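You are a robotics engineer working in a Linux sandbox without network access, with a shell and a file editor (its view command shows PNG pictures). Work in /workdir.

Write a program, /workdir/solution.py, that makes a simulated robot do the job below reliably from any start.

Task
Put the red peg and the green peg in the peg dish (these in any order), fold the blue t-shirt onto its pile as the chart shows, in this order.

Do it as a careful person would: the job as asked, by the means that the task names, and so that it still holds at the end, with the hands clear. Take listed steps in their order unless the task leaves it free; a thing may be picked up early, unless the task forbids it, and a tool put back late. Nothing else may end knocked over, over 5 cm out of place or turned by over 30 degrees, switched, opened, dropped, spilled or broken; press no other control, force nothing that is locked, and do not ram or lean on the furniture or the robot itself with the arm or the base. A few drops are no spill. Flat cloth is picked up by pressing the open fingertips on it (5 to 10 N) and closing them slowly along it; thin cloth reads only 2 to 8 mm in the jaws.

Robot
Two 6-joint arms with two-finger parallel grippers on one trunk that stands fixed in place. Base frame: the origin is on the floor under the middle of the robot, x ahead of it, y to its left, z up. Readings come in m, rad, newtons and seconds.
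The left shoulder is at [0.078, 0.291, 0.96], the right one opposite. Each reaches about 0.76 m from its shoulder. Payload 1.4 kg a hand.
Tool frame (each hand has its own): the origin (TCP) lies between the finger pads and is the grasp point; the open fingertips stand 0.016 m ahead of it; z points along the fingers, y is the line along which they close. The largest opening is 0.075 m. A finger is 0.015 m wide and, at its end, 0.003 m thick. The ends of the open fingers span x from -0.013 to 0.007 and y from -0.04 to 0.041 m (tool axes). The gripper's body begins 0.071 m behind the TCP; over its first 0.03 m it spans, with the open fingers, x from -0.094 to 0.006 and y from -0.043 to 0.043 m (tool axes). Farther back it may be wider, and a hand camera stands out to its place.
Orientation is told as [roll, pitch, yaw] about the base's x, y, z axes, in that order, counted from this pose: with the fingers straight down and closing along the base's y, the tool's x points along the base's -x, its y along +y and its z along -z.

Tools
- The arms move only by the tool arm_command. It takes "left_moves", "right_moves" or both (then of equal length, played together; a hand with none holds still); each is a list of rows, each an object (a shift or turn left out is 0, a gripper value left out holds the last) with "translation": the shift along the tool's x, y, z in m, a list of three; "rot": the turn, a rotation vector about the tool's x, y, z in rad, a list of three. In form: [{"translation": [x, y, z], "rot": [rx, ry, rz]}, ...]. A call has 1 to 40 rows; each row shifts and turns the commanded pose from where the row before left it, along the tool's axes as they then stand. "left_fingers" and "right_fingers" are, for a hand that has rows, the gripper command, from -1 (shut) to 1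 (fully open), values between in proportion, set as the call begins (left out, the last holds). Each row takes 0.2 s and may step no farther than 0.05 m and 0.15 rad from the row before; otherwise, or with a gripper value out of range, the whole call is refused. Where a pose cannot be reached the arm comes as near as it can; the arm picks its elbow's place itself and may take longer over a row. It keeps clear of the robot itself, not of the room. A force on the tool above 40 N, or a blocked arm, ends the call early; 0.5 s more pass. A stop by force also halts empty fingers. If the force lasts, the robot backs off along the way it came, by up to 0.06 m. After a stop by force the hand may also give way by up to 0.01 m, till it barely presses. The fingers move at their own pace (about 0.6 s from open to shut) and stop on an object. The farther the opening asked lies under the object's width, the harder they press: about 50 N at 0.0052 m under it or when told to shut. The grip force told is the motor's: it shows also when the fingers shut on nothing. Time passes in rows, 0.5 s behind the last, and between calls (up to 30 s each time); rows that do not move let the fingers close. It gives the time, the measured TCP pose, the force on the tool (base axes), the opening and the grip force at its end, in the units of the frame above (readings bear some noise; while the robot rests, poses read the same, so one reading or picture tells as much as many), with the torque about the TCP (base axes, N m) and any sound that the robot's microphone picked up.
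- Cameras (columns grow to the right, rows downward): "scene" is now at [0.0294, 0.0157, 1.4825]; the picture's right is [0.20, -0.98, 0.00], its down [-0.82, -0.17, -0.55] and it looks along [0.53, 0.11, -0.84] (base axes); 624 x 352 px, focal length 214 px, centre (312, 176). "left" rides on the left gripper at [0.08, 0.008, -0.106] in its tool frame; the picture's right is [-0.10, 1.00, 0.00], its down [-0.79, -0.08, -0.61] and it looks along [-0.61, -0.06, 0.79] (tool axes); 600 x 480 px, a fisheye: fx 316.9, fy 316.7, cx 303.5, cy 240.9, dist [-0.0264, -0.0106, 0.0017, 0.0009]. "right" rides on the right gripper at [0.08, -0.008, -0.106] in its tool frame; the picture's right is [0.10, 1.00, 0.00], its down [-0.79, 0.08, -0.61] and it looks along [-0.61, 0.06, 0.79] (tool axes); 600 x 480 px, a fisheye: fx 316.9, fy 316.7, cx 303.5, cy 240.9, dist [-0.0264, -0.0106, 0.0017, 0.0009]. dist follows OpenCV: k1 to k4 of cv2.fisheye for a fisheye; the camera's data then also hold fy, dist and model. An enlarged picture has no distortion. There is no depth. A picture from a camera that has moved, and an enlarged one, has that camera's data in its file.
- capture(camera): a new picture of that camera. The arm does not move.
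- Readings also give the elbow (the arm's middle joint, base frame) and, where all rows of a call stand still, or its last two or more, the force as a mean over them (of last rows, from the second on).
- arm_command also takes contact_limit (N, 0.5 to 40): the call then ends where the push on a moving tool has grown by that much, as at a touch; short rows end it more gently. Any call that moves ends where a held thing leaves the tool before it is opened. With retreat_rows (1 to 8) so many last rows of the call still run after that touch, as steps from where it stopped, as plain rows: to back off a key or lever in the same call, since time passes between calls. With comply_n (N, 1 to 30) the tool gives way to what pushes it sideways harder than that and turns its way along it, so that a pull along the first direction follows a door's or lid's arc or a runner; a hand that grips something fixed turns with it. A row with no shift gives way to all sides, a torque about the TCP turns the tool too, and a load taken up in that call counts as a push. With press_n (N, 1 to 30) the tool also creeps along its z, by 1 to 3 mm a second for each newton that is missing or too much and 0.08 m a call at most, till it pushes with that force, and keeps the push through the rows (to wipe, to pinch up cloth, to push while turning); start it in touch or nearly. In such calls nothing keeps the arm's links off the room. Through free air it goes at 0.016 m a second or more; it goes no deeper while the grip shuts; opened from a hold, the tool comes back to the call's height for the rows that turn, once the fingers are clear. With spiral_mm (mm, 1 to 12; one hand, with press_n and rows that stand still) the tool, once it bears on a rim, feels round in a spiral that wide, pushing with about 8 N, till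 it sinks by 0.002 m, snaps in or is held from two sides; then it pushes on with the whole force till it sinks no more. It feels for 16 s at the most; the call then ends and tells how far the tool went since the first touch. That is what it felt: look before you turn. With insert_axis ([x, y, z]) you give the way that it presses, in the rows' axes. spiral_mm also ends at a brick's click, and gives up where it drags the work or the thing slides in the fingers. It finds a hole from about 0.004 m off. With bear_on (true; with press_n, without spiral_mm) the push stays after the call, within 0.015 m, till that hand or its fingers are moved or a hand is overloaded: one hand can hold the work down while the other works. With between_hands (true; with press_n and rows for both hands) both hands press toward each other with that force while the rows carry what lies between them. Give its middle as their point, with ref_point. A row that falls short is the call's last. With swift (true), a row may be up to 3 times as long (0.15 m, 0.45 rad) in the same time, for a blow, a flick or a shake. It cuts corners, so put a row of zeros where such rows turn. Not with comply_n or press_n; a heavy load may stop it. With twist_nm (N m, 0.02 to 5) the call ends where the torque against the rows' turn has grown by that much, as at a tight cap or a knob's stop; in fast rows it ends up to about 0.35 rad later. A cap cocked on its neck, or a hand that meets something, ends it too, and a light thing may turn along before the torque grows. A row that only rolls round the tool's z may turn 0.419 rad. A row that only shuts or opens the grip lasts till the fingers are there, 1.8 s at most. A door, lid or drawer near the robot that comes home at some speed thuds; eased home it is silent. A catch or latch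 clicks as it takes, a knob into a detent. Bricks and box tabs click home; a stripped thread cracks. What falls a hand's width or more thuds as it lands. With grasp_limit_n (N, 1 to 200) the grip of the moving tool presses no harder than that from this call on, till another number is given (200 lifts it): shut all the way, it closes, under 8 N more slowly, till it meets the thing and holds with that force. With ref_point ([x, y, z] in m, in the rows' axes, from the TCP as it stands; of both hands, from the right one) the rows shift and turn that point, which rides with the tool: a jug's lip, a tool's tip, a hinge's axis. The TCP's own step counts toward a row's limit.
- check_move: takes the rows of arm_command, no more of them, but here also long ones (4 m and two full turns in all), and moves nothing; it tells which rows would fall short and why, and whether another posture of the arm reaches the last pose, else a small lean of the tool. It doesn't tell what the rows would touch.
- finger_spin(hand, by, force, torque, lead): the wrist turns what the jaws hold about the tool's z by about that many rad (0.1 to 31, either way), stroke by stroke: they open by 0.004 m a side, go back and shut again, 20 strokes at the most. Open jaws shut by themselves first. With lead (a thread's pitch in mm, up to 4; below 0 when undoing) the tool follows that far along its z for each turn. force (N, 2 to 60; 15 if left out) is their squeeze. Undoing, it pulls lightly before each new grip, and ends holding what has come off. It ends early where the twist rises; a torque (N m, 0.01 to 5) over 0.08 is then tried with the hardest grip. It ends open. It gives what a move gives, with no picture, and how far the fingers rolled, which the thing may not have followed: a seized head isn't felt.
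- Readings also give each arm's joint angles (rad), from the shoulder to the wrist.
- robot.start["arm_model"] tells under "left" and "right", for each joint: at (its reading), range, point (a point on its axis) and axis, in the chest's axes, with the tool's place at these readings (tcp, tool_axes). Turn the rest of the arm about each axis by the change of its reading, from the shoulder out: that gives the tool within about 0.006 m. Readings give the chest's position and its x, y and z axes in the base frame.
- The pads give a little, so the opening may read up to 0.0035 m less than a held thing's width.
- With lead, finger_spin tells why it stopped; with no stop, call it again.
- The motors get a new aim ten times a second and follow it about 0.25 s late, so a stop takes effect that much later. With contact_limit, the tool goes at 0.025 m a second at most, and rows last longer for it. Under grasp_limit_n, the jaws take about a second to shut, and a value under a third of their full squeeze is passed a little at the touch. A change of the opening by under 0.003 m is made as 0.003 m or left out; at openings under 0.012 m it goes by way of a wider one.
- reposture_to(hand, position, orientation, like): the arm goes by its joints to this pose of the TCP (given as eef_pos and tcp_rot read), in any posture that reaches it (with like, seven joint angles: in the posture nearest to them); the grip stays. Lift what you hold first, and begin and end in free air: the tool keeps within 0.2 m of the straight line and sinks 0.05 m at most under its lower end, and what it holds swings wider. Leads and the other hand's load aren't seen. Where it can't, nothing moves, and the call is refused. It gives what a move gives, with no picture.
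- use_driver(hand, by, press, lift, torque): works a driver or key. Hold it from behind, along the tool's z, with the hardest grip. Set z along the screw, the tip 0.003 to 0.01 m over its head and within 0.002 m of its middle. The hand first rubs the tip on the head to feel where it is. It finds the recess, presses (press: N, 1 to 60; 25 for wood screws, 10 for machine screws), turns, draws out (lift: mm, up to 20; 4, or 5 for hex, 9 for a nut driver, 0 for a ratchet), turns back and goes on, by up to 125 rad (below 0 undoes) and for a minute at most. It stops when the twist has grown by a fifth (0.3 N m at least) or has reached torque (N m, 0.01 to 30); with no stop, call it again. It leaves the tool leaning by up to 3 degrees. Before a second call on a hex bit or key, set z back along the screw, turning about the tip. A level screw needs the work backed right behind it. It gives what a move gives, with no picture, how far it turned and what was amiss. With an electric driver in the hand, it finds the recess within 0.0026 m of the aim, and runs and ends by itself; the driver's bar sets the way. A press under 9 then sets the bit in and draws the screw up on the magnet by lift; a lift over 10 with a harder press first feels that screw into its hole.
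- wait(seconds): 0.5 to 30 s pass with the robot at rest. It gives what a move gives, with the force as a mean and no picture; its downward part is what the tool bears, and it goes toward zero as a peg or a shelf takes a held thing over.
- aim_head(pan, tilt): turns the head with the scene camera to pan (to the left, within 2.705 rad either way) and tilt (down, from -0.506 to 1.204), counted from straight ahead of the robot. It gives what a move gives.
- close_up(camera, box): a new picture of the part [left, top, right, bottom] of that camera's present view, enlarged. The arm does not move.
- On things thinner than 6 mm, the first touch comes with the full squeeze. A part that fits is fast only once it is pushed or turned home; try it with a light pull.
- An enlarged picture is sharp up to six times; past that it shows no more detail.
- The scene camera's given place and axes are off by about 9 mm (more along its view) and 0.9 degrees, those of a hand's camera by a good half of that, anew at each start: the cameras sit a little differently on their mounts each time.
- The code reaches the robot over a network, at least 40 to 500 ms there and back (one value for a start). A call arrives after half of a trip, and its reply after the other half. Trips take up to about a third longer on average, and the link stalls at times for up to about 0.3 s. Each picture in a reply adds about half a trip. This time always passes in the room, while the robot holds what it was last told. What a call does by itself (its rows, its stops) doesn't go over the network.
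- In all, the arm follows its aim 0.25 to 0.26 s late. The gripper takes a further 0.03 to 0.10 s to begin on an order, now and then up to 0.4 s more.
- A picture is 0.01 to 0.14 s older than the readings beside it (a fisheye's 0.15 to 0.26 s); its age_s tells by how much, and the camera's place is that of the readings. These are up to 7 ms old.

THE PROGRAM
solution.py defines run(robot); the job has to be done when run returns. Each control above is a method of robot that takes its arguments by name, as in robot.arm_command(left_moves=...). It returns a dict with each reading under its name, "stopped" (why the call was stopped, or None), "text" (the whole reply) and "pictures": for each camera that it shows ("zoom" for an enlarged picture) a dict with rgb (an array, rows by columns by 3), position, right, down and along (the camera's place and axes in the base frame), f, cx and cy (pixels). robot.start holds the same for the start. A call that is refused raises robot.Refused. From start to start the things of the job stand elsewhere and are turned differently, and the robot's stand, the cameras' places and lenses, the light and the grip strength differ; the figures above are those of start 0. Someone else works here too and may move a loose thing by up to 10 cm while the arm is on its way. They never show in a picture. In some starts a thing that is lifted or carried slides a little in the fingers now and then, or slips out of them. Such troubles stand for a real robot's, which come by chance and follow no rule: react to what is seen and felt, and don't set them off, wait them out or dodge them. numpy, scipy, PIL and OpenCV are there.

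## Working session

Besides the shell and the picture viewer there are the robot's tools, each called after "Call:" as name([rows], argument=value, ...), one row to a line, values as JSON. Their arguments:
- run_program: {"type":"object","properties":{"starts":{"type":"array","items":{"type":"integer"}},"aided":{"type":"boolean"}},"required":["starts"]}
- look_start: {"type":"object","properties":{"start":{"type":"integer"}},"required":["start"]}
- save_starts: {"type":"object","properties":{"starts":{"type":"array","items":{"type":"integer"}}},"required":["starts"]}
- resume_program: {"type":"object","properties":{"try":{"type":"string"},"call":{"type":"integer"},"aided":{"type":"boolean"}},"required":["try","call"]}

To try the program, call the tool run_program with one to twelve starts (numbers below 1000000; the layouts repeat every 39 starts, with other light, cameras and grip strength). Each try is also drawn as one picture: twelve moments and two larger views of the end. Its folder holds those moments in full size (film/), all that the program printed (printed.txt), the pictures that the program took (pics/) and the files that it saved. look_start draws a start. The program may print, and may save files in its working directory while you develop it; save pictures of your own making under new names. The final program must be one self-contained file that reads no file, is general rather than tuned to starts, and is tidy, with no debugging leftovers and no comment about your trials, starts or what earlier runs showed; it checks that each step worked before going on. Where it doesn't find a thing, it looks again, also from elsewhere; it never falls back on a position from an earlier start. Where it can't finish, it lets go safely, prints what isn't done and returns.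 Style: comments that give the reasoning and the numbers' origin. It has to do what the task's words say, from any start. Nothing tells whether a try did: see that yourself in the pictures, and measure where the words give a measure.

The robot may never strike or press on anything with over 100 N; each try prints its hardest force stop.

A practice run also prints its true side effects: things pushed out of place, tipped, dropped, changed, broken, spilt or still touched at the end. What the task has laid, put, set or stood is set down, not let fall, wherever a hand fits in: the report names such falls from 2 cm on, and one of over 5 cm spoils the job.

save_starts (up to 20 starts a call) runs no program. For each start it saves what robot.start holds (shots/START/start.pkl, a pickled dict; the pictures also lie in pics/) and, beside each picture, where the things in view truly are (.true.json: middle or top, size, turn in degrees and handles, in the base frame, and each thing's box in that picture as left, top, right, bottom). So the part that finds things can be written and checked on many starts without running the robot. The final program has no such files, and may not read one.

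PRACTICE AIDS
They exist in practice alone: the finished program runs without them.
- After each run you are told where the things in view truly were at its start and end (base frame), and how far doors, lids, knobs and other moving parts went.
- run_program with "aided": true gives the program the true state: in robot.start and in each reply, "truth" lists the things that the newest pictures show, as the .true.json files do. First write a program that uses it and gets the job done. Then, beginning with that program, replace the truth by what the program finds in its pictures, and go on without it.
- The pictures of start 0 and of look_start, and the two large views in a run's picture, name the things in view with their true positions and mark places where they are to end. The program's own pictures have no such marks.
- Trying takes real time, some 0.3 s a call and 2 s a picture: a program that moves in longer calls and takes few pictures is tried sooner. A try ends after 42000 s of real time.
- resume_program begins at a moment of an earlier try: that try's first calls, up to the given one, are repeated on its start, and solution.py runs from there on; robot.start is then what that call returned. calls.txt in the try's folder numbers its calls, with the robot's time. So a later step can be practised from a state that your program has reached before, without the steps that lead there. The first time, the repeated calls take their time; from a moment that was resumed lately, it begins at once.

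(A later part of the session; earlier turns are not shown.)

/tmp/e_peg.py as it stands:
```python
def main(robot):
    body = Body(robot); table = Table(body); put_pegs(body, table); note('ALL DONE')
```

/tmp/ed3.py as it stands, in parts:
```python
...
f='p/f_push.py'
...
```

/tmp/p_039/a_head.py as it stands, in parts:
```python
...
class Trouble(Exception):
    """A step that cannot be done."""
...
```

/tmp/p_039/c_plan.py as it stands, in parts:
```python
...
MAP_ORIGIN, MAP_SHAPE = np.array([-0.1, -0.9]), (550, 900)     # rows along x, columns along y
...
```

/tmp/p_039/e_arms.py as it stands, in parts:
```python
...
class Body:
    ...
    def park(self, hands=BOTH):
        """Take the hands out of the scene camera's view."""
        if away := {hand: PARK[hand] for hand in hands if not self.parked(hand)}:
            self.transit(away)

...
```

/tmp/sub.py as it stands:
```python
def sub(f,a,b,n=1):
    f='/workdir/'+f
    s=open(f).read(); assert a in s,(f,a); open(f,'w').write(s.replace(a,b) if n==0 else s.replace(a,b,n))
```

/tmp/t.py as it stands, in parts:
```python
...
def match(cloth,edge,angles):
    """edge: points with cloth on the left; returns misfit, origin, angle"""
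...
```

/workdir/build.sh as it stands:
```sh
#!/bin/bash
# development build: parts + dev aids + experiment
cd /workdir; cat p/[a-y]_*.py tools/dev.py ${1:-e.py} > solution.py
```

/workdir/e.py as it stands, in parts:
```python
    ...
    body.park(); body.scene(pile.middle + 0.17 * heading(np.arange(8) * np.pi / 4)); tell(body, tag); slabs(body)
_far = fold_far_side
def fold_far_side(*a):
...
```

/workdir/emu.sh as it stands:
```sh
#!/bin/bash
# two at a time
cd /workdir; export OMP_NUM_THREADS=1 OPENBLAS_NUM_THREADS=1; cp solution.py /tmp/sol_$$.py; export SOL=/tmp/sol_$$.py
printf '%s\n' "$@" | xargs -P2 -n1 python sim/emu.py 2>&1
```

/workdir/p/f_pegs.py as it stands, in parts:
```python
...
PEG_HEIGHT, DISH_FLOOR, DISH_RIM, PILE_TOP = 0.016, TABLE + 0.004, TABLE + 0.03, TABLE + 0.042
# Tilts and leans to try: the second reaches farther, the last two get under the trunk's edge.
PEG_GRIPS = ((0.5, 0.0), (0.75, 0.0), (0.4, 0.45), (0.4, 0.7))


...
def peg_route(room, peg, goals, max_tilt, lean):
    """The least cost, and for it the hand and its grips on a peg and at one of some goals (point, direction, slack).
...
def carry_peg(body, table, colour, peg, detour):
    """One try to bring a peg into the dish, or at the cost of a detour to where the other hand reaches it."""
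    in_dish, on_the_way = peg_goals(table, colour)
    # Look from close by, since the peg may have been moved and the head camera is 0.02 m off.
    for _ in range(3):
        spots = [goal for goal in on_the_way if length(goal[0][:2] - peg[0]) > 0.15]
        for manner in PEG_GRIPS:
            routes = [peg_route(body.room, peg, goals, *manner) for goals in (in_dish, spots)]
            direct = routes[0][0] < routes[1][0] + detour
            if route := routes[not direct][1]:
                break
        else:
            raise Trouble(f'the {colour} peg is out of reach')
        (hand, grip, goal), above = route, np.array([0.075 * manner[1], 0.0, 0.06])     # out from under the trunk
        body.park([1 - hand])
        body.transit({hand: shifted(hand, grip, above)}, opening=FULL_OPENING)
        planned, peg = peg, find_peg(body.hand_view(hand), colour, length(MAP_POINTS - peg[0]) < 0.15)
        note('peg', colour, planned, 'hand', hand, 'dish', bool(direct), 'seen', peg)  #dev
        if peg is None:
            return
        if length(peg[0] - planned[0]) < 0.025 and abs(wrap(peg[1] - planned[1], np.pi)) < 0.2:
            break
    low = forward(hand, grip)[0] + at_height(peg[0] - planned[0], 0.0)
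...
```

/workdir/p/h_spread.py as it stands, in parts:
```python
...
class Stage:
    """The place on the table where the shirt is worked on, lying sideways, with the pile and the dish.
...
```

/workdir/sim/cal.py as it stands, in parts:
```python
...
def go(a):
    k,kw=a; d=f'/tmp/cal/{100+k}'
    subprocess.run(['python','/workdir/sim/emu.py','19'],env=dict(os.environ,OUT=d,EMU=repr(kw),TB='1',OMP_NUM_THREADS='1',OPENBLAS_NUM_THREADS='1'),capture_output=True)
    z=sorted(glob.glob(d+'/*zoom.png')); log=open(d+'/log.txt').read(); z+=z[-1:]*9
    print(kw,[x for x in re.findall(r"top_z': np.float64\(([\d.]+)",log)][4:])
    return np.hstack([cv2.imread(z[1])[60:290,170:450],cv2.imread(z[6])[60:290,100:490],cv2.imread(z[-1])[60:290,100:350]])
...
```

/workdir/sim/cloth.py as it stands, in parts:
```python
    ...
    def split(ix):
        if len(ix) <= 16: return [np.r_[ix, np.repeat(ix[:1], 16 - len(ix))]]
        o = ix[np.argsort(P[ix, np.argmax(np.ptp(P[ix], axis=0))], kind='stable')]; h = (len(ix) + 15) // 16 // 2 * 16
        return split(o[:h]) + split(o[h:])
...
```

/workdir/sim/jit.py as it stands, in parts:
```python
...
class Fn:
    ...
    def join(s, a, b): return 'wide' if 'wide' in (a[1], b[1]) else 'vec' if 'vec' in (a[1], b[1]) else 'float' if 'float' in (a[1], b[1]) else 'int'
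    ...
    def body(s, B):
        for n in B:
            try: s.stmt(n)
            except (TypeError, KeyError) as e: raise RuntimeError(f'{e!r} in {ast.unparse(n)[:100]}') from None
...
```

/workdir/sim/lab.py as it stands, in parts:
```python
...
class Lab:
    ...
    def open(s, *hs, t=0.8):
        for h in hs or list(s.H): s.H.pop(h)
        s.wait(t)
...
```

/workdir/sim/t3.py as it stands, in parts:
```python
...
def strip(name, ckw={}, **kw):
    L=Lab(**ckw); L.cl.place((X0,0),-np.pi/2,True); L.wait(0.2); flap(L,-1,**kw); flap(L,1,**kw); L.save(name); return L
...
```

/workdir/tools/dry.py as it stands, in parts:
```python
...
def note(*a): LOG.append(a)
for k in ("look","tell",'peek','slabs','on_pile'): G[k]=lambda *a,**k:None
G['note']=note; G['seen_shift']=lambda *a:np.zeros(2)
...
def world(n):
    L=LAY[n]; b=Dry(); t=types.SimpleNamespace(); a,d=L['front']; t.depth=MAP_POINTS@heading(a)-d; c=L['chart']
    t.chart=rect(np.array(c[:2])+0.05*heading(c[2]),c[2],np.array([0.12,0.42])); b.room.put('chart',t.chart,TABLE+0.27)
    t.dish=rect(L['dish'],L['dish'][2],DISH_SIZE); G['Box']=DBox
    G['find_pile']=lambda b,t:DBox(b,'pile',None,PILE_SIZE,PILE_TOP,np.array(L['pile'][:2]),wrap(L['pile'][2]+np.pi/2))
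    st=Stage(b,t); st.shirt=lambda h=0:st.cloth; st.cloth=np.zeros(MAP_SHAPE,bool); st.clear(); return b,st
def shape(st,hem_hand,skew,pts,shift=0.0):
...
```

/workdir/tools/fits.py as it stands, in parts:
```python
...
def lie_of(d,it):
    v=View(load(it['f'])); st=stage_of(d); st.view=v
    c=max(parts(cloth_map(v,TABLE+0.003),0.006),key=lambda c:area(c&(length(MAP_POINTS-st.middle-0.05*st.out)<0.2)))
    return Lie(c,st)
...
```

```bash
cd /workdir; cat > /tmp/ed5.py <<'EOF'
from sub import sub
p='p/f_pegs.py'
sub(p,'''# Tilts and leans to try: the second reaches farther, the last two get under the trunk's edge.
PEG_GRIPS = ((0.5, 0.0), (0.75, 0.0), (0.4, 0.45), (0.4, 0.7))
''','''# Tilt, lean and further cost of the grips: the second reaches farther, the last two get under the trunk's edge.
PEG_GRIPS = ((0.5, 0.0, 0.0), (0.75, 0.0, 3.0), (0.4, 0.45, 3.0), (0.4, 0.7, 4.0))
''')
sub(p,'''        for manner in PEG_GRIPS:
            routes = [peg_route(body.room, peg, goals, *manner) for goals in (in_dish, spots)]
            direct = routes[0][0] < routes[1][0] + detour
            if route := routes[not direct][1]:
                break
        else:
            raise Trouble(f'the {colour} peg is out of reach')
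        (hand, grip, goal), above = route, np.array([0.075 * manner[1], 0.0, 0.06])     # out from under the trunk
''','''        best = (np.inf,)
        for (tilt, lean, more), direct in itertools.product(PEG_GRIPS, (True, False)):
            if (more := more + detour * (not direct)) < best[0]:
                cost, route = peg_route(body.room, peg, in_dish if direct else spots, tilt, lean)
                best = min(best, (cost + more, route, lean, direct), key=lambda choice: choice[0])
        if best[0] == np.inf:
            raise Trouble(f'the {colour} peg is out of reach')
        _, (hand, grip, goal), lean, direct = best
        above = np.array([0.075 * lean, 0.0, 0.06])             # out from under the trunk
''')
EOF
PYTHONPATH=/tmp python /tmp/ed5.py; ./build.sh /tmp/e_peg.py; (time timeout 560 ./emu.sh 32 0 18 8 12 11 3 4 5 6 9 10) 2>&1 | tail -40; grep -h "# peg" /tmp/emu/{32,0,18,8}/log.txt | sed 's/np.float64//g;s/array//g' | cut -c1-120
```

```text
0 t=57 awake 0 calls 44 real 15 [(16.5, 'peg let go -0 mm up'), (50.9, 'peg let go 2 mm up')] pegs [22, 17] 
18 t=42 awake 0 calls 34 real 14 [(16.8, 'peg let go -2 mm up'), (36.4, 'peg let go -1 mm up')] pegs [22, 19] 
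32 t=127 awake 0 calls 109 real 40 [(18.1, 'peg let go -3 mm up'), (28.4, 'pinch missed')] pegs [22, 394] y", line 1967, in run
    try: main(Spy(robot))
         ~~~~^^^^^^^^^^^^
  File "solution.py", line 1984, in main
    body = Body(robot); table = Table(body); put_pegs(body, table); note('ALL DONE')
                                             ~~~~~~~~^^^^^^^^^^^^^
  File "solution.py", line 958, in put_pegs
    raise Trouble('the pegs are not in the dish')
Trouble: the pegs are not in the dish


8 t=56 awake 0 calls 48 real 18 [(15.4, 'peg let go -0 mm up'), (31.0, 'peg let go -2 mm up'), (50.9, 'peg let go 2 mm up')] pegs [17, 25] 
12 t=60 awake 0 calls 49 real 21 [(13.9, 'peg let go -2 mm up'), (34.0, 'peg let go 0 mm up')] pegs [19, 20] 
11 t=42 awake 0 calls 34 real 16 [(14.5, 'peg let go -0 mm up'), (36.4, 'peg let go -1 mm up')] pegs [20, 18] 
3 t=45 awake 0 calls 40 real 18 [(19.4, 'peg let go 0 mm up'), (38.5, 'peg let go -0 mm up')] pegs [18, 48] 
4 t=56 awake 0 calls 45 real 21 [(14.8, 'peg let go -0 mm up'), (50.4, 'peg let go 1 mm up')] pegs [17, 22] 
5 t=38 awake 0 calls 32 real 15 [(14.9, 'peg let go -1 mm up'), (32.2, 'peg let go -0 mm up')] pegs [27, 20] 
6 t=56 awake 0 calls 46 real 25 [(16.9, 'peg let go 1 mm up'), (33.5, 'peg let go -0 mm up'), (50.9, 'peg let go 2 mm up')] pegs [16, 24] 
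9 t=39 awake 0 calls 35 real 18 [(15.4, 'peg let go 0 mm up')] pegs [26, 17] 
10 t=40 awake 0 calls 34 real 15 [(16.6, 'peg let go -1 mm up'), (35.0, 'peg let go 0 mm up')] pegs [26, 16] 

real	2m24.443s
user	3m59.934s
sys	0m11.120s
   # peg red (([0.213, 0.189]), (2.2088289618491252)) hand 0 dish True seen (([0.215, 0.191]), (2.313555392025648))
   # peg green (([0.197, 0.04 ]), (1.2858325003672932)) hand 0 dish True seen (([0.202, 0.036]), (1.2092961275337233))
   # peg green (([0.197, 0.04 ]), (1.2896332477041248)) hand 0 dish True seen (([0.202, 0.036]), (1.2082226015481792))
   # peg green (([0.197, 0.04 ]), (1.2796718316958533)) hand 0 dish True seen (([0.203, 0.036]), (1.2130224051113938))
   # peg green (([0.197, 0.04 ]), (1.2818437797103743)) hand 0 dish True seen (([0.203, 0.036]), (1.214346052435047))
   # peg green (([0.197, 0.04 ]), (1.2858325003672932)) hand 0 dish True seen (([0.203, 0.036]), (1.2055007261412782))
   # peg green (([0.197, 0.039]), (1.2905593986719215)) hand 0 dish True seen (([0.202, 0.036]), (1.2074554270523348))
   # peg green (([0.197, 0.04 ]), (1.2843796365791627)) hand 0 dish True seen (([0.202, 0.036]), (1.2003954453923926))
   # peg green (([0.197, 0.04 ]), (1.2937080520787447)) hand 0 dish True seen (([0.202, 0.036]), (1.2085787483472004))
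   # peg green (([0.196, 0.04 ]), (1.2927117636185266)) hand 0 dish True seen (([0.202, 0.036]), (1.201752037422994))
   # peg red (([0.547, 0.136]), (-3.0395241428138418)) hand 0 dish True seen (([0.541, 0.143]), (-3.071468738962659))
   # peg green (([ 0.436, -0.258]), (1.8340749589244298)) hand 1 dish False seen (([ 0.412, -0.26 ]), (1.780432023355236
   # peg green (([ 0.464, -0.042]), (3.1009420159253778)) hand 0 dish True seen (([ 0.461, -0.038]), (3.089701985448227)
   # peg red (([0.203, 0.466]), (-2.7086166668515554)) hand 0 dish True seen (([0.215, 0.45 ]), (-2.8097748565535015))
   # peg green (([ 0.196, -0.057]), (2.083346109252333)) hand 0 dish True seen (([ 0.194, -0.061]), (2.053539019892667))
   # peg red (([0.347, 0.389]), (1.0864041899054073)) hand 0 dish True seen (([0.335, 0.385]), (1.0939066029521938))
   # peg green (([ 0.228, -0.257]), (1.1669302295102562)) hand 1 dish False seen (([ 0.235, -0.246]), (1.174613319575492
   # peg green (([0.31 , 0.018]), (-2.966454738633315)) hand 0 dish True seen (([0.309, 0.022]), (-2.9708577311730338))
```

```bash
cd /workdir; python - <<'EOF'
import re,time
s=open('e.py').read()
s=re.sub(r'END = \d+','END = %d'%(time.time()+3*3600),s,1)
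if '_pegs' not in s:
    s=s.replace("_far = fold_far_side","""_pegs = put_pegs
def put_pegs(body, table):
    try: _pegs(body, table)
    except Trouble as e: note('PEGS FAILED', e); body.park()
_far = fold_far_side""",1)
open('e.py','w').write(s)
EOF
./build.sh; (FLAT=-1 TB=300 EMU="dict(kc=30,Lb=.009,yld=4)" timeout 560 ./emu.sh 25 & TB=300 EMU="dict(kc=30,Lb=.009,yld=4)" timeout 560 ./emu.sh 5; wait) 2>&1 | tail -30; grep -h "ROUND\|lie:\|SLIP\|REPINCH\|Error" /tmp/emu/{25,5}/log.txt | cut -c1-220 | head -60
```

```text
   # ROUND diagonal newer 1 deepest at 33.5
   # ROUND neighbour bare 0.0 tip [0.464 0.012]
   # ROUND end newer 0 deepest at 71.5
   # ROUND side newer 1 deepest at 37.5
   # lie: misfit 0.0117 0.0158 mess area 0.0907 hem 0 turn 25.7831 straight 0.058 chord 0.2353 UP folds [ 0.088 -0.047] neat False
   # ROUND diagonal newer 1 deepest at 57.5
   # ROUND neighbour bare 0.0 tip [ 0.404 -0.062]
   # REPINCH 0.0032 0.0032
   # ROUND end newer 0 deepest at 54.5
   # ROUND diagonal newer 1 deepest at 34.125
   # ROUND neighbour bare 0.0 tip [ 0.464 -0.108]
   # REPINCH 0.0024 0.003
   # REPINCH 0.0048 0.003
   # ROUND side newer 0 deepest at 60.5
   # lie: misfit 0.0122 0.0161 mess area 0.0737 hem 0 turn -18.9076 straight 0.158 chord 0.2241 DOWN folds [0.201 0.122] neat False
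   # REPINCH 0.0054 0.03
   # ROUND diagonal newer 1 deepest at 49.625
   # lie: misfit 0.0117 0.0147 mess area 0.0595 hem 0 turn -24.6372 straight 0.184 chord 0.3499 DOWN folds [ 0.098 -0.03 ] neat False
   # ROUND diagonal newer 1 deepest at 55.5
   # ROUND neighbour bare 0.05 tip [ 0.428 -0.056]
   # ROUND diagonal newer 0 deepest at 44.5
   # REPINCH 0.0044 0.075
   # ROUND diagonal newer 1 deepest at 18.5
   # ROUND neighbour bare 0.0 tip [0.492 0.132]
   # REPINCH 0.0052 0.0032
   # ROUND diagonal newer 0 deepest at 46.5
   # ROUND neighbour bare 0.675 tip [0.326 0.15 ]
   # ROUND diagonal newer 1 deepest at 64.625
   # ROUND neighbour bare 0.0 tip [ 0.32  -0.108]
   # SLIP the cloth is out of reach
   # ROUND diagonal newer 0 deepest at 41.25
   # lie: misfit 0.0099 0.0134 mess area 0.0503 hem 1 turn -23.4913 straight 0.224 chord 0.2753 DOWN folds [-0.09   0.038] neat False
   # REPINCH 0.0036 0.004
   # ROUND diagonal newer 1 deepest at 42.875
   # lie: misfit 0.0091 0.0147 mess area 0.0475 hem 0 turn 6.8755 straight 0.254 chord 0.352 DOWN folds [-0.061  0.001] neat False
   # REPINCH 0.03 0.0036
   # ROUND diagonal newer 0 deepest at 53.0
   # ROUND neighbour bare 0.0 tip [ 0.418 -0.092]
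   # ROUND side newer 1 deepest at 35.0
   # lie: misfit 0.0114 0.015 mess area 0.0633 hem 0 turn -9.7403 straight 0.268 chord 0.2458 UP folds [0.107 0.036] neat False
   # REPINCH 0.003 0.003
   # ROUND diagonal newer 0 deepest at 56.5<stdin>:3: DeprecationWarning: 'count' is passed as positional argument
```

```bash
cd /workdir; pkill -f sim/emu.py; grep -l "Traceback" /tmp/emu/{25,5}/log.txt; tail -3 /tmp/emu/25/log.txt | cut -c1-200; python - <<'EOF'
s=open('tools/dry.py').read()
if 'st.view=' not in s:
    s=s.replace("st=Stage(b,t); st.shirt","st=Stage(b,t); st.view=types.SimpleNamespace(blue=0,light=0,on_level=lambda *a:(np.ones(MAP_SHAPE,bool),np.zeros(MAP_SHAPE))); st.shirt")
    s=s.replace("for k in (\"look\",\"tell\"","for k in ('look','tell'")
open('tools/dry.py','w').write(s)
EOF
timeout 400 python tools/dry.py tfhrp "(0.07,)" 5 25 2>&1 | cut -c1-600 | tail
```

```text
      r p=[ 0.309 -0.125  0.833] F=[-3.0, 0.7, 1.0] w=0.03
   # lag mm [-1. -5. -6.] mrad [  4.  -9. -22.  19.  -6.   6.]
   # transit fault 0.0
5 x 0.38 y 0.00 a -0.0 hem 0 skew 0.07: . . . . . . gap 141 min 128 [(5, np.float64(0.0)), (-175, np.float64(0.0))] | . . . . . gap 92 min 96 [(5, np.float64(0.0)), (134, np.float64(0.45))] | . . . . . gap 24 min 18 [(122, np.float64(0.45)), (53, np.float64(0.15))] | . . . . gap  min 302 [] | [1.0, 0.1] | . . . . . . gap 28 min 28 [(0, np.float64(0.22)), (179, np.float64(0.37))] | [[0.39, -0.17, 7.54, 0.01]]
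5 x 0.38 y 0.00 a -0.0 hem 1 skew -0.07: . . . . . . gap 140 min 127 [(175, np.float64(0.0)), (-5, np.float64(0.0))] | . . . . . gap 92 min 96 [(175, np.float64(0.0)), (46, np.float64(0.45))] | . . 12 . . gap 24 min 17 [(58, np.float64(0.45)), (127, np.float64(0.15))] | . . . . gap  min 347 [] | [1.0, 0.04] | . . . . . . gap 28 min 28 [(0, np.float64(0.22)), (179, np.float64(0.37))] | [[0.39, -0.17, 7.54, 0.01]]
25 x 0.38 y -0.01 a -0.0 hem 0 skew 0.07: . . . . . . gap 140 min 114 [(5, np.float64(0.0)), (-175, np.float64(0.0))] | . . . . . gap 130 min 129 [(5, np.float64(0.0)), (-9, np.float64(0.38))] | . . . . . gap 23 min 18 [(142, np.float64(0.45)), (53, np.float64(0.08))] | . . . . gap  min 302 [] | [1.0, 0.1] | . . . . . . gap 28 min 28 [(0, np.float64(0.22)), (179, np.float64(0.37))] | [[0.4, -0.16, 7.0, 0.01]]
25 x 0.38 y -0.01 a -0.0 hem 1 skew -0.07: . . . . . . gap 140 min 123 [(175, np.float64(0.0)), (-5, np.float64(0.0))] | . . . . . gap 90 min 91 [(175, np.float64(0.0)), (54, np.float64(0.45))] | . 10 . . . gap 26 min 18 [(45, np.float64(0.45)), (127, np.float64(0.0))] | . . . . gap  min 328 [] | [1.0, 0.03] | . . . . . . gap 28 min 28 [(0, np.float64(0.22)), (179, np.float64(0.37))] | [[0.4, -0.16, 7.0, 0.01]]
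```

```bash
cd /workdir; grep -A12 "ROUND side" /tmp/emu/{25,5}/log.txt | grep -h "fault\|arm_command" | cut -c1-150 | head -12; python - <<'EOF'
import re,time
s=open('e.py').read()
s=re.sub(r'END = \d+','END = %d'%(time.time()+2.85*3600),s,count=1)
open('e.py','w').write(s)
EOF
./build.sh; python -c "import ast;ast.parse(open('solution.py').read())"; rm -rf /tmp/p_040; cp -r p /tmp/p_040; head -1 e.py
```

```text
/tmp/emu/25/log.txt-   # lead fault 0.0007
/tmp/emu/25/log.txt- 60 t=77.5 cpu 0.2 real 4 arm_command left_moves=6 right_moves=6 swift=True
/tmp/emu/25/log.txt-   # lead fault 0.0011
/tmp/emu/25/log.txt- 62 t=80.3 cpu 0.5 real 5 arm_command left_moves=9 right_moves=9 swift=True
/tmp/emu/25/log.txt-   # lead fault 0.0008
/tmp/emu/25/log.txt-140 t=187.5 cpu 0.2 real 4 arm_command left_moves=6 right_moves=6 swift=True
/tmp/emu/25/log.txt-   # lead fault 0.002
/tmp/emu/25/log.txt-142 t=190.3 cpu 0.4 real 7 arm_command left_moves=9 right_moves=9 swift=True
/tmp/emu/5/log.txt-   # lead fault 0.0013
/tmp/emu/5/log.txt-200 t=261.9 cpu 0.2 real 5 arm_command left_moves=6 right_moves=6 swift=True
/tmp/emu/5/log.txt-   # lead fault 0.0011
/tmp/emu/5/log.txt-202 t=264.9 cpu 0.3 real 6 arm_command left_moves=10 right_moves=10 swift=True
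END = 1798573378; PEEK, CAP = False, (END - _T0) / 60 - 15
```

Call:
run_program(starts=[117,149,118,120,122,123,126,127,130,131,134,138], aided=true)

```text
start 117: the program ran to its end; ended at 430 s after 296 calls; force stops 0; side effects: gw peg dish was pushed out of place; gw tee is still touched; picture: runs/040_start117/film.png
truly, at the start (base frame, m): peg middle [0.525, 0.136, 0.748], turned 1.0 degrees; peg dish top [0.528, 0.279, 0.744], turned -62.0 degrees; peg middle [0.42, -0.25, 0.748], turned 101.0 degrees; blue t-shirt middle [0.592, -0.115, 0.766], its own corners (two of the hem, then the upper outer ends) [[0.608, -0.125, 0.741], [0.586, -0.062, 0.741], [0.571, -0.023, 0.745], [0.643, -0.2, 0.741]], the middle of its top edge [0.613, -0.002, 0.741], 24% lying open; peg dish middle [0.528, 0.279, 0.755], turned -62.0 degrees
truly, at the end (base frame, m): peg middle [0.482, 0.351, 0.752], turned -65.0 degrees; peg dish top [0.497, 0.36, 0.744], turned -72.0 degrees; peg middle [0.516, 0.363, 0.752], turned 104.0 degrees; blue t-shirt middle [0.453, -0.059, 0.759], its own corners (two of the hem, then the upper outer ends) [[0.483, -0.186, 0.762], [0.508, -0.101, 0.746], [0.437, 0.163, 0.804], [0.579, -0.208, 0.741]], the middle of its top edge [0.538, 0.047, 0.742], 44% lying open; peg dish middle [0.497, 0.36, 0.755], turned -72.0 degrees; folded blue t-shirt middle [0.603, -0.374, 0.771], turned -88.0 degrees; folded blue t-shirt middle [0.614, -0.38, 0.75], turned -90.0 degrees; folding chart middle [0.935, -0.143, 0.873], turned -71.0 degrees

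start 149: the program ran to its end; ended at 561 s after 366 calls; force stops 0; side effects: none; picture: runs/040_start149/film.png
truly, at the start (base frame, m): peg middle [0.211, 0.211, 0.748], turned 130.0 degrees; peg dish top [0.38, 0.38, 0.744], turned -90.0 degrees; peg middle [0.186, 0.04, 0.748], turned -125.0 degrees; blue t-shirt middle [0.403, -0.017, 0.766], its own corners (two of the hem, then the upper outer ends) [[0.421, -0.02, 0.741], [0.376, 0.029, 0.741], [0.346, 0.059, 0.745], [0.483, -0.074, 0.741]], the middle of its top edge [0.377, 0.095, 0.741], 24% lying open; peg dish middle [0.38, 0.38, 0.755], turned -90.0 degrees; folded blue t-shirt middle [0.432, -0.347, 0.771], turned -88.0 degrees
truly, at the end (base frame, m): peg middle [0.355, 0.376, 0.752], turned -92.0 degrees; peg dish top [0.38, 0.38, 0.744], turned -90.0 degrees; peg middle [0.186, 0.04, 0.748], turned -126.0 degrees; blue t-shirt middle [0.368, 0.027, 0.753], its own corners (two of the hem, then the upper outer ends) [[0.348, 0.027, 0.742], [0.362, -0.072, 0.742], [0.42, -0.182, 0.75], [0.377, 0.282, 0.757]], the middle of its top edge [0.447, 0.064, 0.742], 41% lying open; peg dish middle [0.38, 0.38, 0.755], turned -90.0 degrees; folded blue t-shirt middle [0.432, -0.347, 0.771], turned -88.0 degrees; folded blue t-shirt middle [0.443, -0.354, 0.75], turned -91.0 degrees
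Not done: the shirt onto its pile, since the shirt could not be spread out.

start 118: the program ran to its end; ended at 461 s after 267 calls; force stops 0; side effects: gw tee pile was pushed out of place; gw tee is still touched; picture: runs/040_start118/film.png
truly, at the start (base frame, m): peg middle [0.419, 0.05, 0.748], turned -85.0 degrees; peg dish top [0.446, 0.457, 0.744], turned -177.0 degrees; peg middle [0.475, -0.059, 0.748], turned -126.0 degrees; blue t-shirt middle [0.597, 0.18, 0.766], its own corners (two of the hem, then the upper outer ends) [[0.616, 0.179, 0.741], [0.568, 0.225, 0.741], [0.537, 0.254, 0.745], [0.68, 0.127, 0.741]], the middle of its top edge [0.566, 0.291, 0.741], 24% lying open; peg dish middle [0.446, 0.457, 0.755], turned -177.0 degrees; folded blue t-shirt middle [0.518, -0.212, 0.771], turned -94.0 degrees; folded blue t-shirt middle [0.528, -0.224, 0.75], turned -97.0 degrees
truly, at the end (base frame, m): peg middle [0.422, 0.458, 0.752], turned 86.0 degrees; peg dish top [0.446, 0.457, 0.744], turned -177.0 degrees; peg middle [0.456, 0.439, 0.752], turned -106.0 degrees; blue t-shirt middle [0.466, 0.054, 0.764], its own corners (two of the hem, then the upper outer ends) [[0.493, 0.042, 0.748], [0.509, -0.165, 0.754], [0.386, -0.102, 0.742], [0.513, 0.237, 0.793]], the middle of its top edge [0.455, 0.134, 0.742], 40% lying open; peg dish middle [0.446, 0.457, 0.755], turned -177.0 degrees; folded blue t-shirt middle [0.516, -0.371, 0.771], turned -95.0 degrees; folded blue t-shirt middle [0.525, -0.383, 0.75], turned -98.0 degrees

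start 120: the program ran to its end; ended at 451 s after 275 calls; force stops 0; side effects: gw peg dish was pushed out of place; gw tee is still touched; picture: runs/040_start120/film.png
truly, at the start (base frame, m): peg middle [0.399, 0.238, 0.748], turned -24.0 degrees; peg dish top [0.279, 0.13, 0.744], turned 97.0 degrees; peg middle [0.347, -0.27, 0.748], turned 53.0 degrees; blue t-shirt middle [0.423, -0.113, 0.766], its own corners (two of the hem, then the upper outer ends) [[0.441, -0.118, 0.741], [0.404, -0.063, 0.741], [0.38, -0.028, 0.745], [0.493, -0.182, 0.741]], the middle of its top edge [0.416, 0.002, 0.741], 24% lying open; peg dish middle [0.279, 0.13, 0.755], turned 97.0 degrees
truly, at the end (base frame, m): peg middle [0.296, 0.412, 0.752], turned -85.0 degrees; peg dish top [0.313, 0.414, 0.744], turned 77.0 degrees; peg middle [0.324, 0.396, 0.752], turned 82.0 degrees; blue t-shirt middle [0.323, 0.126, 0.758], its own corners (two of the hem, then the upper outer ends) [[0.272, -0.12, 0.811], [0.401, 0.114, 0.747], [0.311, 0.227, 0.754], [0.514, 0.066, 0.75]], the middle of its top edge [0.399, 0.26, 0.743], 50% lying open; peg dish middle [0.313, 0.414, 0.755], turned 77.0 degrees; folded blue t-shirt middle [0.367, -0.473, 0.771], turned -93.0 degrees; folded blue t-shirt middle [0.377, -0.484, 0.75], turned -95.0 degrees; folding chart middle [0.724, -0.167, 0.873], turned -104.0 degrees

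start 122: the program ran to its end; ended at 450 s after 277 calls; force stops 0; side effects: gw tee is still touched; picture: runs/040_start122/film.png
truly, at the start (base frame, m): peg middle [0.301, 0.33, 0.748], turned -173.0 degrees; peg dish top [0.48, 0.43, 0.744], turned -90.0 degrees; peg middle [0.287, -0.029, 0.748], turned -13.0 degrees; blue t-shirt middle [0.441, 0.107, 0.766], its own corners (two of the hem, then the upper outer ends) [[0.457, 0.097, 0.741], [0.435, 0.16, 0.741], [0.421, 0.2, 0.745], [0.491, 0.022, 0.741]], the middle of its top edge [0.463, 0.22, 0.741], 24% lying open; folded blue t-shirt middle [0.473, -0.338, 0.771], turned -71.0 degrees; folded blue t-shirt middle [0.486, -0.339, 0.75], turned -73.0 degrees; peg dish middle [0.48, 0.43, 0.755], turned -90.0 degrees
truly, at the end (base frame, m): peg middle [0.477, 0.455, 0.752], turned -179.0 degrees; peg dish top [0.48, 0.431, 0.744], turned -90.0 degrees; peg middle [0.473, 0.412, 0.752], turned 7.0 degrees; blue t-shirt middle [0.406, -0.021, 0.746], its own corners (two of the hem, then the upper outer ends) [[0.347, -0.235, 0.752], [0.476, -0.256, 0.75], [0.606, 0.071, 0.747], [0.452, 0.097, 0.75]], the middle of its top edge [0.399, 0.17, 0.743], 66% lying open; folded blue t-shirt middle [0.477, -0.386, 0.771], turned -72.0 degrees; folded blue t-shirt middle [0.489, -0.385, 0.75], turned -74.0 degrees; peg dish middle [0.48, 0.431, 0.755], turned -90.0 degrees; folding chart middle [0.837, -0.006, 0.873], turned -81.0 degrees

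start 123: the program ran to its end; ended at 411 s after 265 calls; force stops 1, the hardest at 40 N; side effects: gw tee is still touched; picture: runs/040_start123/film.png
truly, at the start (base frame, m): peg middle [0.386, 0.258, 0.748], turned -33.0 degrees; peg dish top [0.37, 0.458, 0.744], turned 1.0 degrees; peg middle [0.338, -0.443, 0.748], turned -161.0 degrees; blue t-shirt middle [0.542, 0.009, 0.766], its own corners (two of the hem, then the upper outer ends) [[0.561, 0.01, 0.741], [0.507, 0.049, 0.741], [0.472, 0.073, 0.745], [0.633, -0.031, 0.741]], the middle of its top edge [0.495, 0.114, 0.741], 24% lying open; peg dish middle [0.37, 0.458, 0.755], turned 1.0 degrees; folded blue t-shirt middle [0.638, -0.372, 0.771], turned -78.0 degrees; folded blue t-shirt middle [0.651, -0.371, 0.75], turned -80.0 degrees
truly, at the end (base frame, m): blue t-shirt middle [0.689, -0.027, 0.997], its own corners (two of the hem, then the upper outer ends) [[0.673, -0.237, 0.854], [0.653, -0.205, 1.124], [0.747, 0.041, 1.055], [0.775, 0.099, 0.831]], the middle of its top edge [0.699, 0.083, 1.084], 21% lying open; folding chart middle [0.89, 0.003, 0.873], turned -105.0 degrees; folded blue t-shirt middle [0.638, -0.372, 0.771], turned -78.0 degrees; folded blue t-shirt middle [0.651, -0.371, 0.75], turned -80.0 degrees

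start 126: the program ran to its end; ended at 517 s after 347 calls; force stops 0; side effects: none; picture: runs/040_start126/film.png
truly, at the start (base frame, m): peg middle [0.314, 0.537, 0.748], turned -128.0 degrees; peg dish top [0.379, 0.348, 0.744], turned 86.0 degrees; peg middle [0.35, -0.03, 0.748], turned -160.0 degrees; blue t-shirt middle [0.488, 0.106, 0.766], its own corners (two of the hem, then the upper outer ends) [[0.506, 0.1, 0.741], [0.469, 0.156, 0.741], [0.446, 0.191, 0.745], [0.557, 0.036, 0.741]], the middle of its top edge [0.482, 0.221, 0.741], 24% lying open; peg dish middle [0.379, 0.348, 0.755], turned 86.0 degrees; folded blue t-shirt middle [0.456, -0.29, 0.771], turned -117.0 degrees; folded blue t-shirt middle [0.46, -0.297, 0.75], turned -119.0 degrees
truly, at the end (base frame, m): peg middle [0.368, 0.328, 0.752], turned 177.0 degrees; peg dish top [0.379, 0.348, 0.744], turned 86.0 degrees; peg middle [0.36, 0.37, 0.752], turned 179.0 degrees; blue t-shirt middle [0.463, -0.294, 0.795], its own corners (two of the hem, then the upper outer ends) [[0.565, -0.28, 0.787], [0.509, -0.381, 0.783], [0.554, -0.292, 0.794], [0.466, -0.324, 0.789]], the middle of its top edge [0.576, -0.338, 0.783], 29% lying open; peg dish middle [0.379, 0.348, 0.755], turned 86.0 degrees; folded blue t-shirt middle [0.468, -0.314, 0.771], turned -125.0 degrees; folded blue t-shirt middle [0.456, -0.302, 0.75], turned -122.0 degrees

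start 127: the program ran to its end; ended at 418 s after 303 calls; force stops 0; side effects: gw tee pile was pushed out of place; gw tee is still touched; picture: runs/040_start127/film.png
truly, at the start (base frame, m): peg middle [0.483, 0.577, 0.748], turned 18.0 degrees; peg dish top [0.335, 0.435, 0.744], turned 71.0 degrees; peg middle [0.391, -0.005, 0.748], turned -108.0 degrees; blue t-shirt middle [0.489, 0.158, 0.766], its own corners (two of the hem, then the upper outer ends) [[0.508, 0.157, 0.741], [0.458, 0.202, 0.741], [0.426, 0.229, 0.745], [0.574, 0.108, 0.741]], the middle of its top edge [0.454, 0.267, 0.741], 24% lying open; peg dish middle [0.335, 0.435, 0.755], turned 71.0 degrees; folded blue t-shirt middle [0.56, -0.242, 0.771], turned -66.0 degrees; folded blue t-shirt middle [0.572, -0.245, 0.75], turned -69.0 degrees
truly, at the end (base frame, m): peg middle [0.335, 0.454, 0.752], turned -17.0 degrees; peg dish top [0.335, 0.435, 0.744], turned 71.0 degrees; peg middle [0.325, 0.415, 0.752], turned -13.0 degrees; blue t-shirt middle [0.701, 0.072, 0.975], its own corners (two of the hem, then the upper outer ends) [[0.694, -0.197, 1.049], [0.668, -0.101, 0.813], [0.698, 0.229, 0.798], [0.751, 0.137, 1.009]], the middle of its top edge [0.703, 0.23, 1.061], 15% lying open; folding chart middle [0.831, 0.176, 0.873], turned -91.0 degrees; folded blue t-shirt middle [0.562, -0.384, 0.771], turned -67.0 degrees; folded blue t-shirt middle [0.574, -0.386, 0.75], turned -70.0 degrees

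start 130: the program ran to its end; ended at 487 s after 305 calls; force stops 0; side effects: none; picture: runs/040_start130/film.png
truly, at the start (base frame, m): peg middle [0.466, 0.294, 0.748], turned -33.0 degrees; peg dish top [0.367, 0.487, 0.744], turned 115.0 degrees; peg middle [0.325, -0.423, 0.748], turned 147.0 degrees; blue t-shirt middle [0.489, 0.043, 0.766], its own corners (two of the hem, then the upper outer ends) [[0.507, 0.043, 0.741], [0.455, 0.084, 0.741], [0.422, 0.11, 0.745], [0.577, -0.002, 0.741]], the middle of its top edge [0.446, 0.15, 0.741], 24% lying open; peg dish middle [0.367, 0.487, 0.755], turned 115.0 degrees; folded blue t-shirt middle [0.434, -0.189, 0.771], turned -89.0 degrees; folded blue t-shirt middle [0.444, -0.197, 0.75], turned -92.0 degrees
truly, at the end (base frame, m): peg middle [0.357, 0.505, 0.752], turned 20.0 degrees; peg dish top [0.367, 0.486, 0.744], turned 115.0 degrees; peg middle [0.372, 0.465, 0.752], turned -156.0 degrees; blue t-shirt middle [0.37, 0.22, 0.771], its own corners (two of the hem, then the upper outer ends) [[0.449, 0.203, 0.744], [0.418, 0.228, 0.741], [0.31, 0.231, 0.741], [0.339, 0.2, 0.741]], the middle of its top edge [0.369, 0.147, 0.743], 20% lying open; peg dish middle [0.367, 0.486, 0.755], turned 115.0 degrees
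Not done: the shirt onto its pile, since the shirt could not be spread out.

start 131: the program ran to its end; ended at 314 s after 215 calls; force stops 0; side effects: none; picture: runs/040_start131/film.png
truly, at the start (base frame, m): peg middle [0.264, 0.314, 0.748], turned 15.0 degrees; peg dish top [0.355, 0.556, 0.744], turned 93.0 degrees; peg middle [0.415, 0.012, 0.748], turned -105.0 degrees; blue t-shirt middle [0.445, 0.171, 0.766], its own corners (two of the hem, then the upper outer ends) [[0.463, 0.163, 0.741], [0.432, 0.222, 0.741], [0.412, 0.259, 0.745], [0.507, 0.094, 0.741]], the middle of its top edge [0.451, 0.285, 0.741], 24% lying open; folded blue t-shirt middle [0.361, -0.248, 0.771], turned -102.0 degrees; folded blue t-shirt middle [0.369, -0.261, 0.75], turned -105.0 degrees; peg dish middle [0.355, 0.556, 0.755], turned 93.0 degrees
truly, at the end (base frame, m): peg middle [0.334, 0.552, 0.752], turned 86.0 degrees; peg dish top [0.356, 0.556, 0.744], turned 93.0 degrees; peg middle [0.377, 0.549, 0.752], turned 88.0 degrees; blue t-shirt middle [0.351, -0.23, 0.794], its own corners (two of the hem, then the upper outer ends) [[0.453, -0.176, 0.794], [0.414, -0.321, 0.785], [0.42, -0.197, 0.805], [0.396, -0.253, 0.793]], the middle of its top edge [0.459, -0.282, 0.783], 30% lying open; peg dish middle [0.356, 0.556, 0.755], turned 93.0 degrees; folded blue t-shirt middle [0.356, -0.232, 0.771], turned -104.0 degrees; folded blue t-shirt middle [0.363, -0.243, 0.75], turned -104.0 degrees

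start 134: the program ran to its end; ended at 462 s after 284 calls; force stops 0; side effects: gw peg dish was pushed out of place; gw tee is still touched; picture: runs/040_start134/film.png
truly, at the start (base frame, m): peg middle [0.324, 0.027, 0.748], turned 57.0 degrees; peg dish top [0.48, 0.23, 0.744], turned -90.0 degrees; peg middle [0.457, -0.299, 0.748], turned -161.0 degrees; blue t-shirt middle [0.442, -0.102, 0.766], its own corners (two of the hem, then the upper outer ends) [[0.46, -0.107, 0.741], [0.423, -0.052, 0.741], [0.398, -0.017, 0.745], [0.513, -0.17, 0.741]], the middle of its top edge [0.434, 0.013, 0.741], 24% lying open; peg dish middle [0.48, 0.23, 0.755], turned -90.0 degrees; folded blue t-shirt middle [0.585, -0.517, 0.771], turned -103.0 degrees
truly, at the end (base frame, m): peg middle [0.478, 0.314, 0.752], turned 179.0 degrees; peg dish top [0.484, 0.338, 0.744], turned -92.0 degrees; peg middle [0.481, 0.35, 0.752], turned 175.0 degrees; blue t-shirt middle [0.312, 0.101, 0.776], its own corners (two of the hem, then the upper outer ends) [[0.308, -0.165, 0.822], [0.435, 0.009, 0.745], [0.321, 0.28, 0.756], [0.413, 0.052, 0.741]], the middle of its top edge [0.286, 0.27, 0.745], 29% lying open; peg dish middle [0.484, 0.338, 0.755], turned -92.0 degrees

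start 138: the program ran to its end; ended at 375 s after 258 calls; force stops 0; side effects: gw tee pile was pushed out of place; gw tee is still touched; picture: runs/040_start138/film.png
truly, at the start (base frame, m): peg middle [0.413, 0.565, 0.748], turned -106.0 degrees; peg dish top [0.34, 0.39, 0.744], turned -169.0 degrees; peg middle [0.237, -0.082, 0.748], turned 1.0 degrees; blue t-shirt middle [0.365, 0.131, 0.766], its own corners (two of the hem, then the upper outer ends) [[0.383, 0.125, 0.741], [0.347, 0.181, 0.741], [0.323, 0.216, 0.745], [0.434, 0.061, 0.741]], the middle of its top edge [0.359, 0.246, 0.741], 24% lying open; peg dish middle [0.34, 0.39, 0.755], turned -169.0 degrees; folded blue t-shirt middle [0.464, -0.096, 0.771], turned -92.0 degrees; folded blue t-shirt middle [0.474, -0.107, 0.75], turned -95.0 degrees
truly, at the end (base frame, m): peg middle [0.36, 0.387, 0.752], turned -85.0 degrees; peg dish top [0.339, 0.39, 0.744], turned -169.0 degrees; peg middle [0.32, 0.384, 0.752], turned -89.0 degrees; blue t-shirt middle [0.561, 0.023, 1.142], its own corners (two of the hem, then the upper outer ends) [[0.547, -0.211, 1.209], [0.585, -0.116, 0.975], [0.627, 0.125, 1.117], [0.633, 0.075, 1.085]], the middle of its top edge [0.538, 0.201, 1.233], 25% lying open
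```

```bash
cd /workdir; cp -r runs/040_start* keep/; cat > /tmp/flow.py <<'EOF'
import sys,re
for d in sys.argv[1:]:
    t=0; out=[]
    for l in open(d+'/log.txt'):
        m=re.match(r'\s*\d+ t=([\d.]+)',l)
        if m: t=float(m.group(1))
        if not l.startswith('   #'): continue
        l=l[5:].strip()
        if l.startswith('lie:'):
            m=re.search(r'(sideways|hem far|mess).*area (\S+).*chord (\S+) (\w+) folds \[(.*)\] neat (\w+)',l); f=[float(x) for x in m.group(5).split()]
            out.append(f"\n   {t:.0f}[{m.group(1)[:4]} a{float(m.group(2))*1000:.0f} c{float(m.group(3))*100:.0f} {m.group(4)} {f[0]*1000:.0f},{f[1]*1000:.0f}{' *' if m.group(6)=='True' else ''}]")
        elif l.startswith(('reads','REPINCH')):
            v=[float(x) for x in l.split()[1:]]; out.append(('re' if l[0]=='R' else '')+'('+','.join('-' if x>0.02 else f'{x*1e4:.0f}' for x in v)+')')
        elif l.startswith('ROUND'): out.append(l.split()[1][:4].upper())
        elif l.startswith('SLIP'): out.append('!'+l[5:]+'!')
        elif l.startswith('far fold'): out.append('FAR')
        elif l.startswith('box'): out.append('BOX')
        elif l.startswith('stage'): out.append(f'stage@{t:.0f}')
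        elif l.startswith(('PEGS','on pile')): out.append(l[:12])
    print(d[-3:],' '.join(out),f'end {t}')
EOF
python /tmp/flow.py keep/040_start*
```

```text
117 stage@63 (-,47) (35,38) DIAG NEIG (34,37) SIDE 
   129[mess a97 c36 DOWN 186,59] (-,28) re(-,24) re(-,55) (46,46) DIAG NEIG (43,34) END !the cloth is out of reach! (32,-) (28,32) SIDE 
   239[hem  a104 c33 DOWN 202,105] (36,38) END (37,37) SIDE 
   282[mess a92 c34 DOWN 160,58] (40,-) (38,40) DIAG NEIG (34,37) SIDE 
   341[mess a87 c32 DOWN 207,79] (-,25) re(-,31) (34,25) SIDE 
   383[mess a88 c35 DOWN 177,43] (-,25) re(-,43) (34,41) DIAG NEIG end 430.2
118 stage@52 (43,-) (40,40) DIAG NEIG (37,37) END (34,31) SIDE 
   172[mess a86 c31 UP 73,88] (-,25) re(-,25) re(-,31) (31,31) DIAG NEIG (28,43) DIAG NEIG (25,40) re(37,40) SIDE 
   282[mess a64 c34 DOWN 121,-5] (40,-) (37,25) re(37,34) DIAG NEIG (40,31) SIDE 
   353[side a97 c37 DOWN 135,28] (34,34) 
   376[side a117 c40 UP 127,134] (37,37) 
   398[side a99 c41 DOWN 88,69] (31,31) 
   420[side a120 c41 UP 146,113] (43,37) 
   443[side a96 c41 DOWN 92,59] (40,-) end 461.1
120 stage@48 (-,52) (38,41) SIDE 
   114[hem  a94 c32 DOWN 198,73] (25,31) re(36,31) END (38,31) SIDE 
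   170[side a95 c36 UP 105,84] (38,40) 
   192[side a94 c40 DOWN 79,63] (40,38) 
   213[side a113 c40 UP 123,110 *] (29,31) re(38,31) 
   240[side a98 c41 DOWN 79,72] (40,38) 
   261[side a119 c40 UP 142,116] (56,-) (45,43) DIAG NEIG (27,34) re(29,34) re(22,34) SIDE 
   334[mess a72 c32 UP 169,30] (38,-) (34,56) DIAG NEIG (25,45) re(22,45) re(110,45) SIDE 
   407[mess a73 c32 UP 135,11] (61,-) (49,50) DIAG NEIG (32,41) end 451.3
122 stage@48 (22,-) re(33,-) (30,22) re(30,33) DIAG NEIG (33,26) SIDE 
   137[side a107 c38 DOWN 137,69] (33,26) re(33,22) re(33,26) 
   171[side a105 c36 UP 188,68] (41,26) re(37,33) 
   200[mess a88 c39 DOWN 153,27] (-,26) re(-,37) (44,33) DIAG NEIG (37,41) SIDE 
   269[hem  a100 c31 UP 167,147] (30,41) END (33,33) SIDE 
   322[side a104 c37 UP 115,110] (37,22) re(37,26) re(33,30) 
   356[mess a100 c39 DOWN 164,58] (33,-) (30,37) DIAG NEIG (37,33) SIDE 
   418[side a102 c39 DOWN 80,95 *] (33,33) 
   440[side a106 c40 UP 86,93 *] (37,37) end 449.7
123 stage@73 (25,-) re(31,-) (29,41) DIAG NEIG (36,34) END (34,34) SIDE 
   170[mess a106 c34 UP 100,150] (-,40) (68,38) DIAG NEIG (49,29) re(49,36) DIAG NEIG (40,34) END (29,29) re(29,47) SIDE 
   292[mess a107 c30 UP 243,100] (56,-) (49,40) DIAG NEIG (23,38) re(38,38) DIAG 
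   360[mess a44 c33 DOWN -101,12] (49,-) (40,31) DIAG 
   399[side a81 c37 UP 75,24] (40,31) end 410.7
126 stage@44 (44,-) (36,34) DIAG NEIG (18,31) re(23,31) re(31,31) END (31,39) SIDE 
   166[mess a90 c30 UP 46,164] (-,34) (31,34) DIAG NEIG (31,39) SIDE 
   224[mess a103 c31 UP 43,179] (39,-) (36,29) re(36,34) SIDE 
   264[hem  a103 c36 DOWN 186,60] (42,31) END (39,29) SIDE 
   308[side a105 c40 DOWN 97,97 *] (36,29) re(36,34) 
   333[side a110 c41 UP 98,100 *] (34,39) 
   352[side a110 c41 DOWN 92,106 *] 
   352[side a110 c41 DOWN 92,106 *] (39,29) re(34,34) FAR BOX (23,47) re(26,47) re(34,47) BOX (49,21) re(49,26) re(49,44) on pile: pil on pile: pil end 515.4
127 stage@42 (47,-) (41,41) DIAG NEIG (27,39) re(37,39) END (36,37) SIDE 
   146[side a87 c38 DOWN 79,31] (55,25) re(45,27) re(45,29) 
   175[mess a99 c34 DOWN 84,130] (-,33) (39,33) DIAG NEIG (36,21) re(36,20) re(36,18) DIAG NEIG (47,18) END (35,37) SIDE 
   279[side a80 c36 DOWN 146,21] (40,42) 
   298[mess a87 c31 UP 79,183] (40,-) (33,27) re(33,41) DIAG NEIG (25,27) re(21,27) re(25,27) SIDE 
   368[mess a80 c29 UP 102,57] (40,-) (30,44) DIAG NEIG (24,42) re(30,42) SIDE end 417.7
130 stage@65 (59,-) (46,55) DIAG NEIG (42,42) SIDE 
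   141[mess a96 c35 UP 211,51] (-,29) re(-,33) (44,29) DIAG NEIG (40,26) re(40,24) re(40,24) SIDE 
   220[side a92 c38 DOWN 135,39] (31,51) re(31,57) re(31,35) 
   252[side a102 c38 UP 75,121] (31,31) 
   272[side a90 c39 DOWN 113,26] (35,35) 
   293[side a106 c38 UP 138,110] (40,37) 
   314[side a96 c39 DOWN 95,88 *] 
   314[side a96 c39 DOWN 95,88 *] (26,37) re(44,37) FAR BOX (33,24) re(33,40) (44,-) (35,46) DIAG 
   406[mess a43 c29 DOWN -10,-46] (33,-) (33,59) DIAG NEIG (48,44) DIAG NEIG !the cloth is out of reach! on pile: pil end 485.2
131 stage@44 (41,-) (38,51) SIDE 
   99[hem  a92 c36 UP 188,25] (38,27) re(38,24) re(38,27) END (38,24) SIDE 
   154[side a99 c40 DOWN 118,50] (38,41) 
   173[side a123 c41 UP 141,115] (30,30) 
   193[side a107 c42 DOWN 86,102 *] 
   193[side a107 c42 DOWN 86,102 *] (38,30) FAR BOX (30,38) BOX (49,14) re(49,19) re(49,43) on pile: pil on pile: pil end 313.2
134 stage@68 (-,38) (49,38) SIDE 
   120[mess a89 c35 DOWN 166,43] (38,-) (34,42) SIDE 
   158[mess a109 c35 DOWN 201,82] (38,-) (34,53) SIDE 
   199[hem  a102 c36 DOWN 199,64] (19,34) re(34,34) END (38,30) SIDE 
   254[side a106 c38 UP 198,68] (46,46) re(42,42) 
   282[side a98 c39 DOWN 50,175] (46,34) 
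   302[side a103 c41 UP 78,82] (38,19) re(38,23) re(38,23) 
   335[side a104 c36 DOWN 157,53] (34,23) re(34,27) re(34,30) 
   369[side a95 c36 UP 77,194] (38,-) (34,30) DIAG NEIG (49,27) SIDE 
   432[mess a64 c18 UP 202,71] (61,-) (53,42) DIAG end 462.4
138 stage@48 (27,-) re(55,-) (47,35) DIAG NEIG (35,31) DIAG NEIG (31,35) END (39,35) END (35,35) 
   183[mess a57 c33 DOWN 39,215] (-,55) (47,39) DIAG NEIG (39,27) re(39,27) re(39,23) SIDE 
   246[mess a66 c39 DOWN -10,108] (27,-) re(31,-) (27,35) DIAG NEIG (59,31) DIAG NEIG (47,23) re(47,31) DIAG NEIG (55,27) SIDE 
   354[mess a50 c30 DOWN -13,-6] (-,39) (43,39) end 374.7
149 PEGS FAILED  stage@192 (-,41) (156,37) DIAG NEIG (37,41) SIDE 
   256[mess a80 c34 DOWN 211,55] (-,41) (153,37) SIDE 
   296[hem  a110 c36 UP 245,97] (156,37) END (167,37) SIDE 
   343[side a103 c40 UP 113,98] (122,34) 
   363[side a103 c40 DOWN 110,64] (163,34) 
   384[side a123 c40 UP 142,127] (37,34) 
   404[side a106 c41 DOWN 101,89 *] 
   404[side a107 c41 DOWN 101,90 *] (44,34) FAR BOX !the cloth is out of reach! BOX !the cloth is out of reach! (133,-) (41,37) DIAG NEIG (119,31) DIAG NEIG (37,27) re(37,51) DIAG NEIG (75,37) END (34,34) 
   559[mess a58 c34 UP 72,-5] on pile: pil end 559.4
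```

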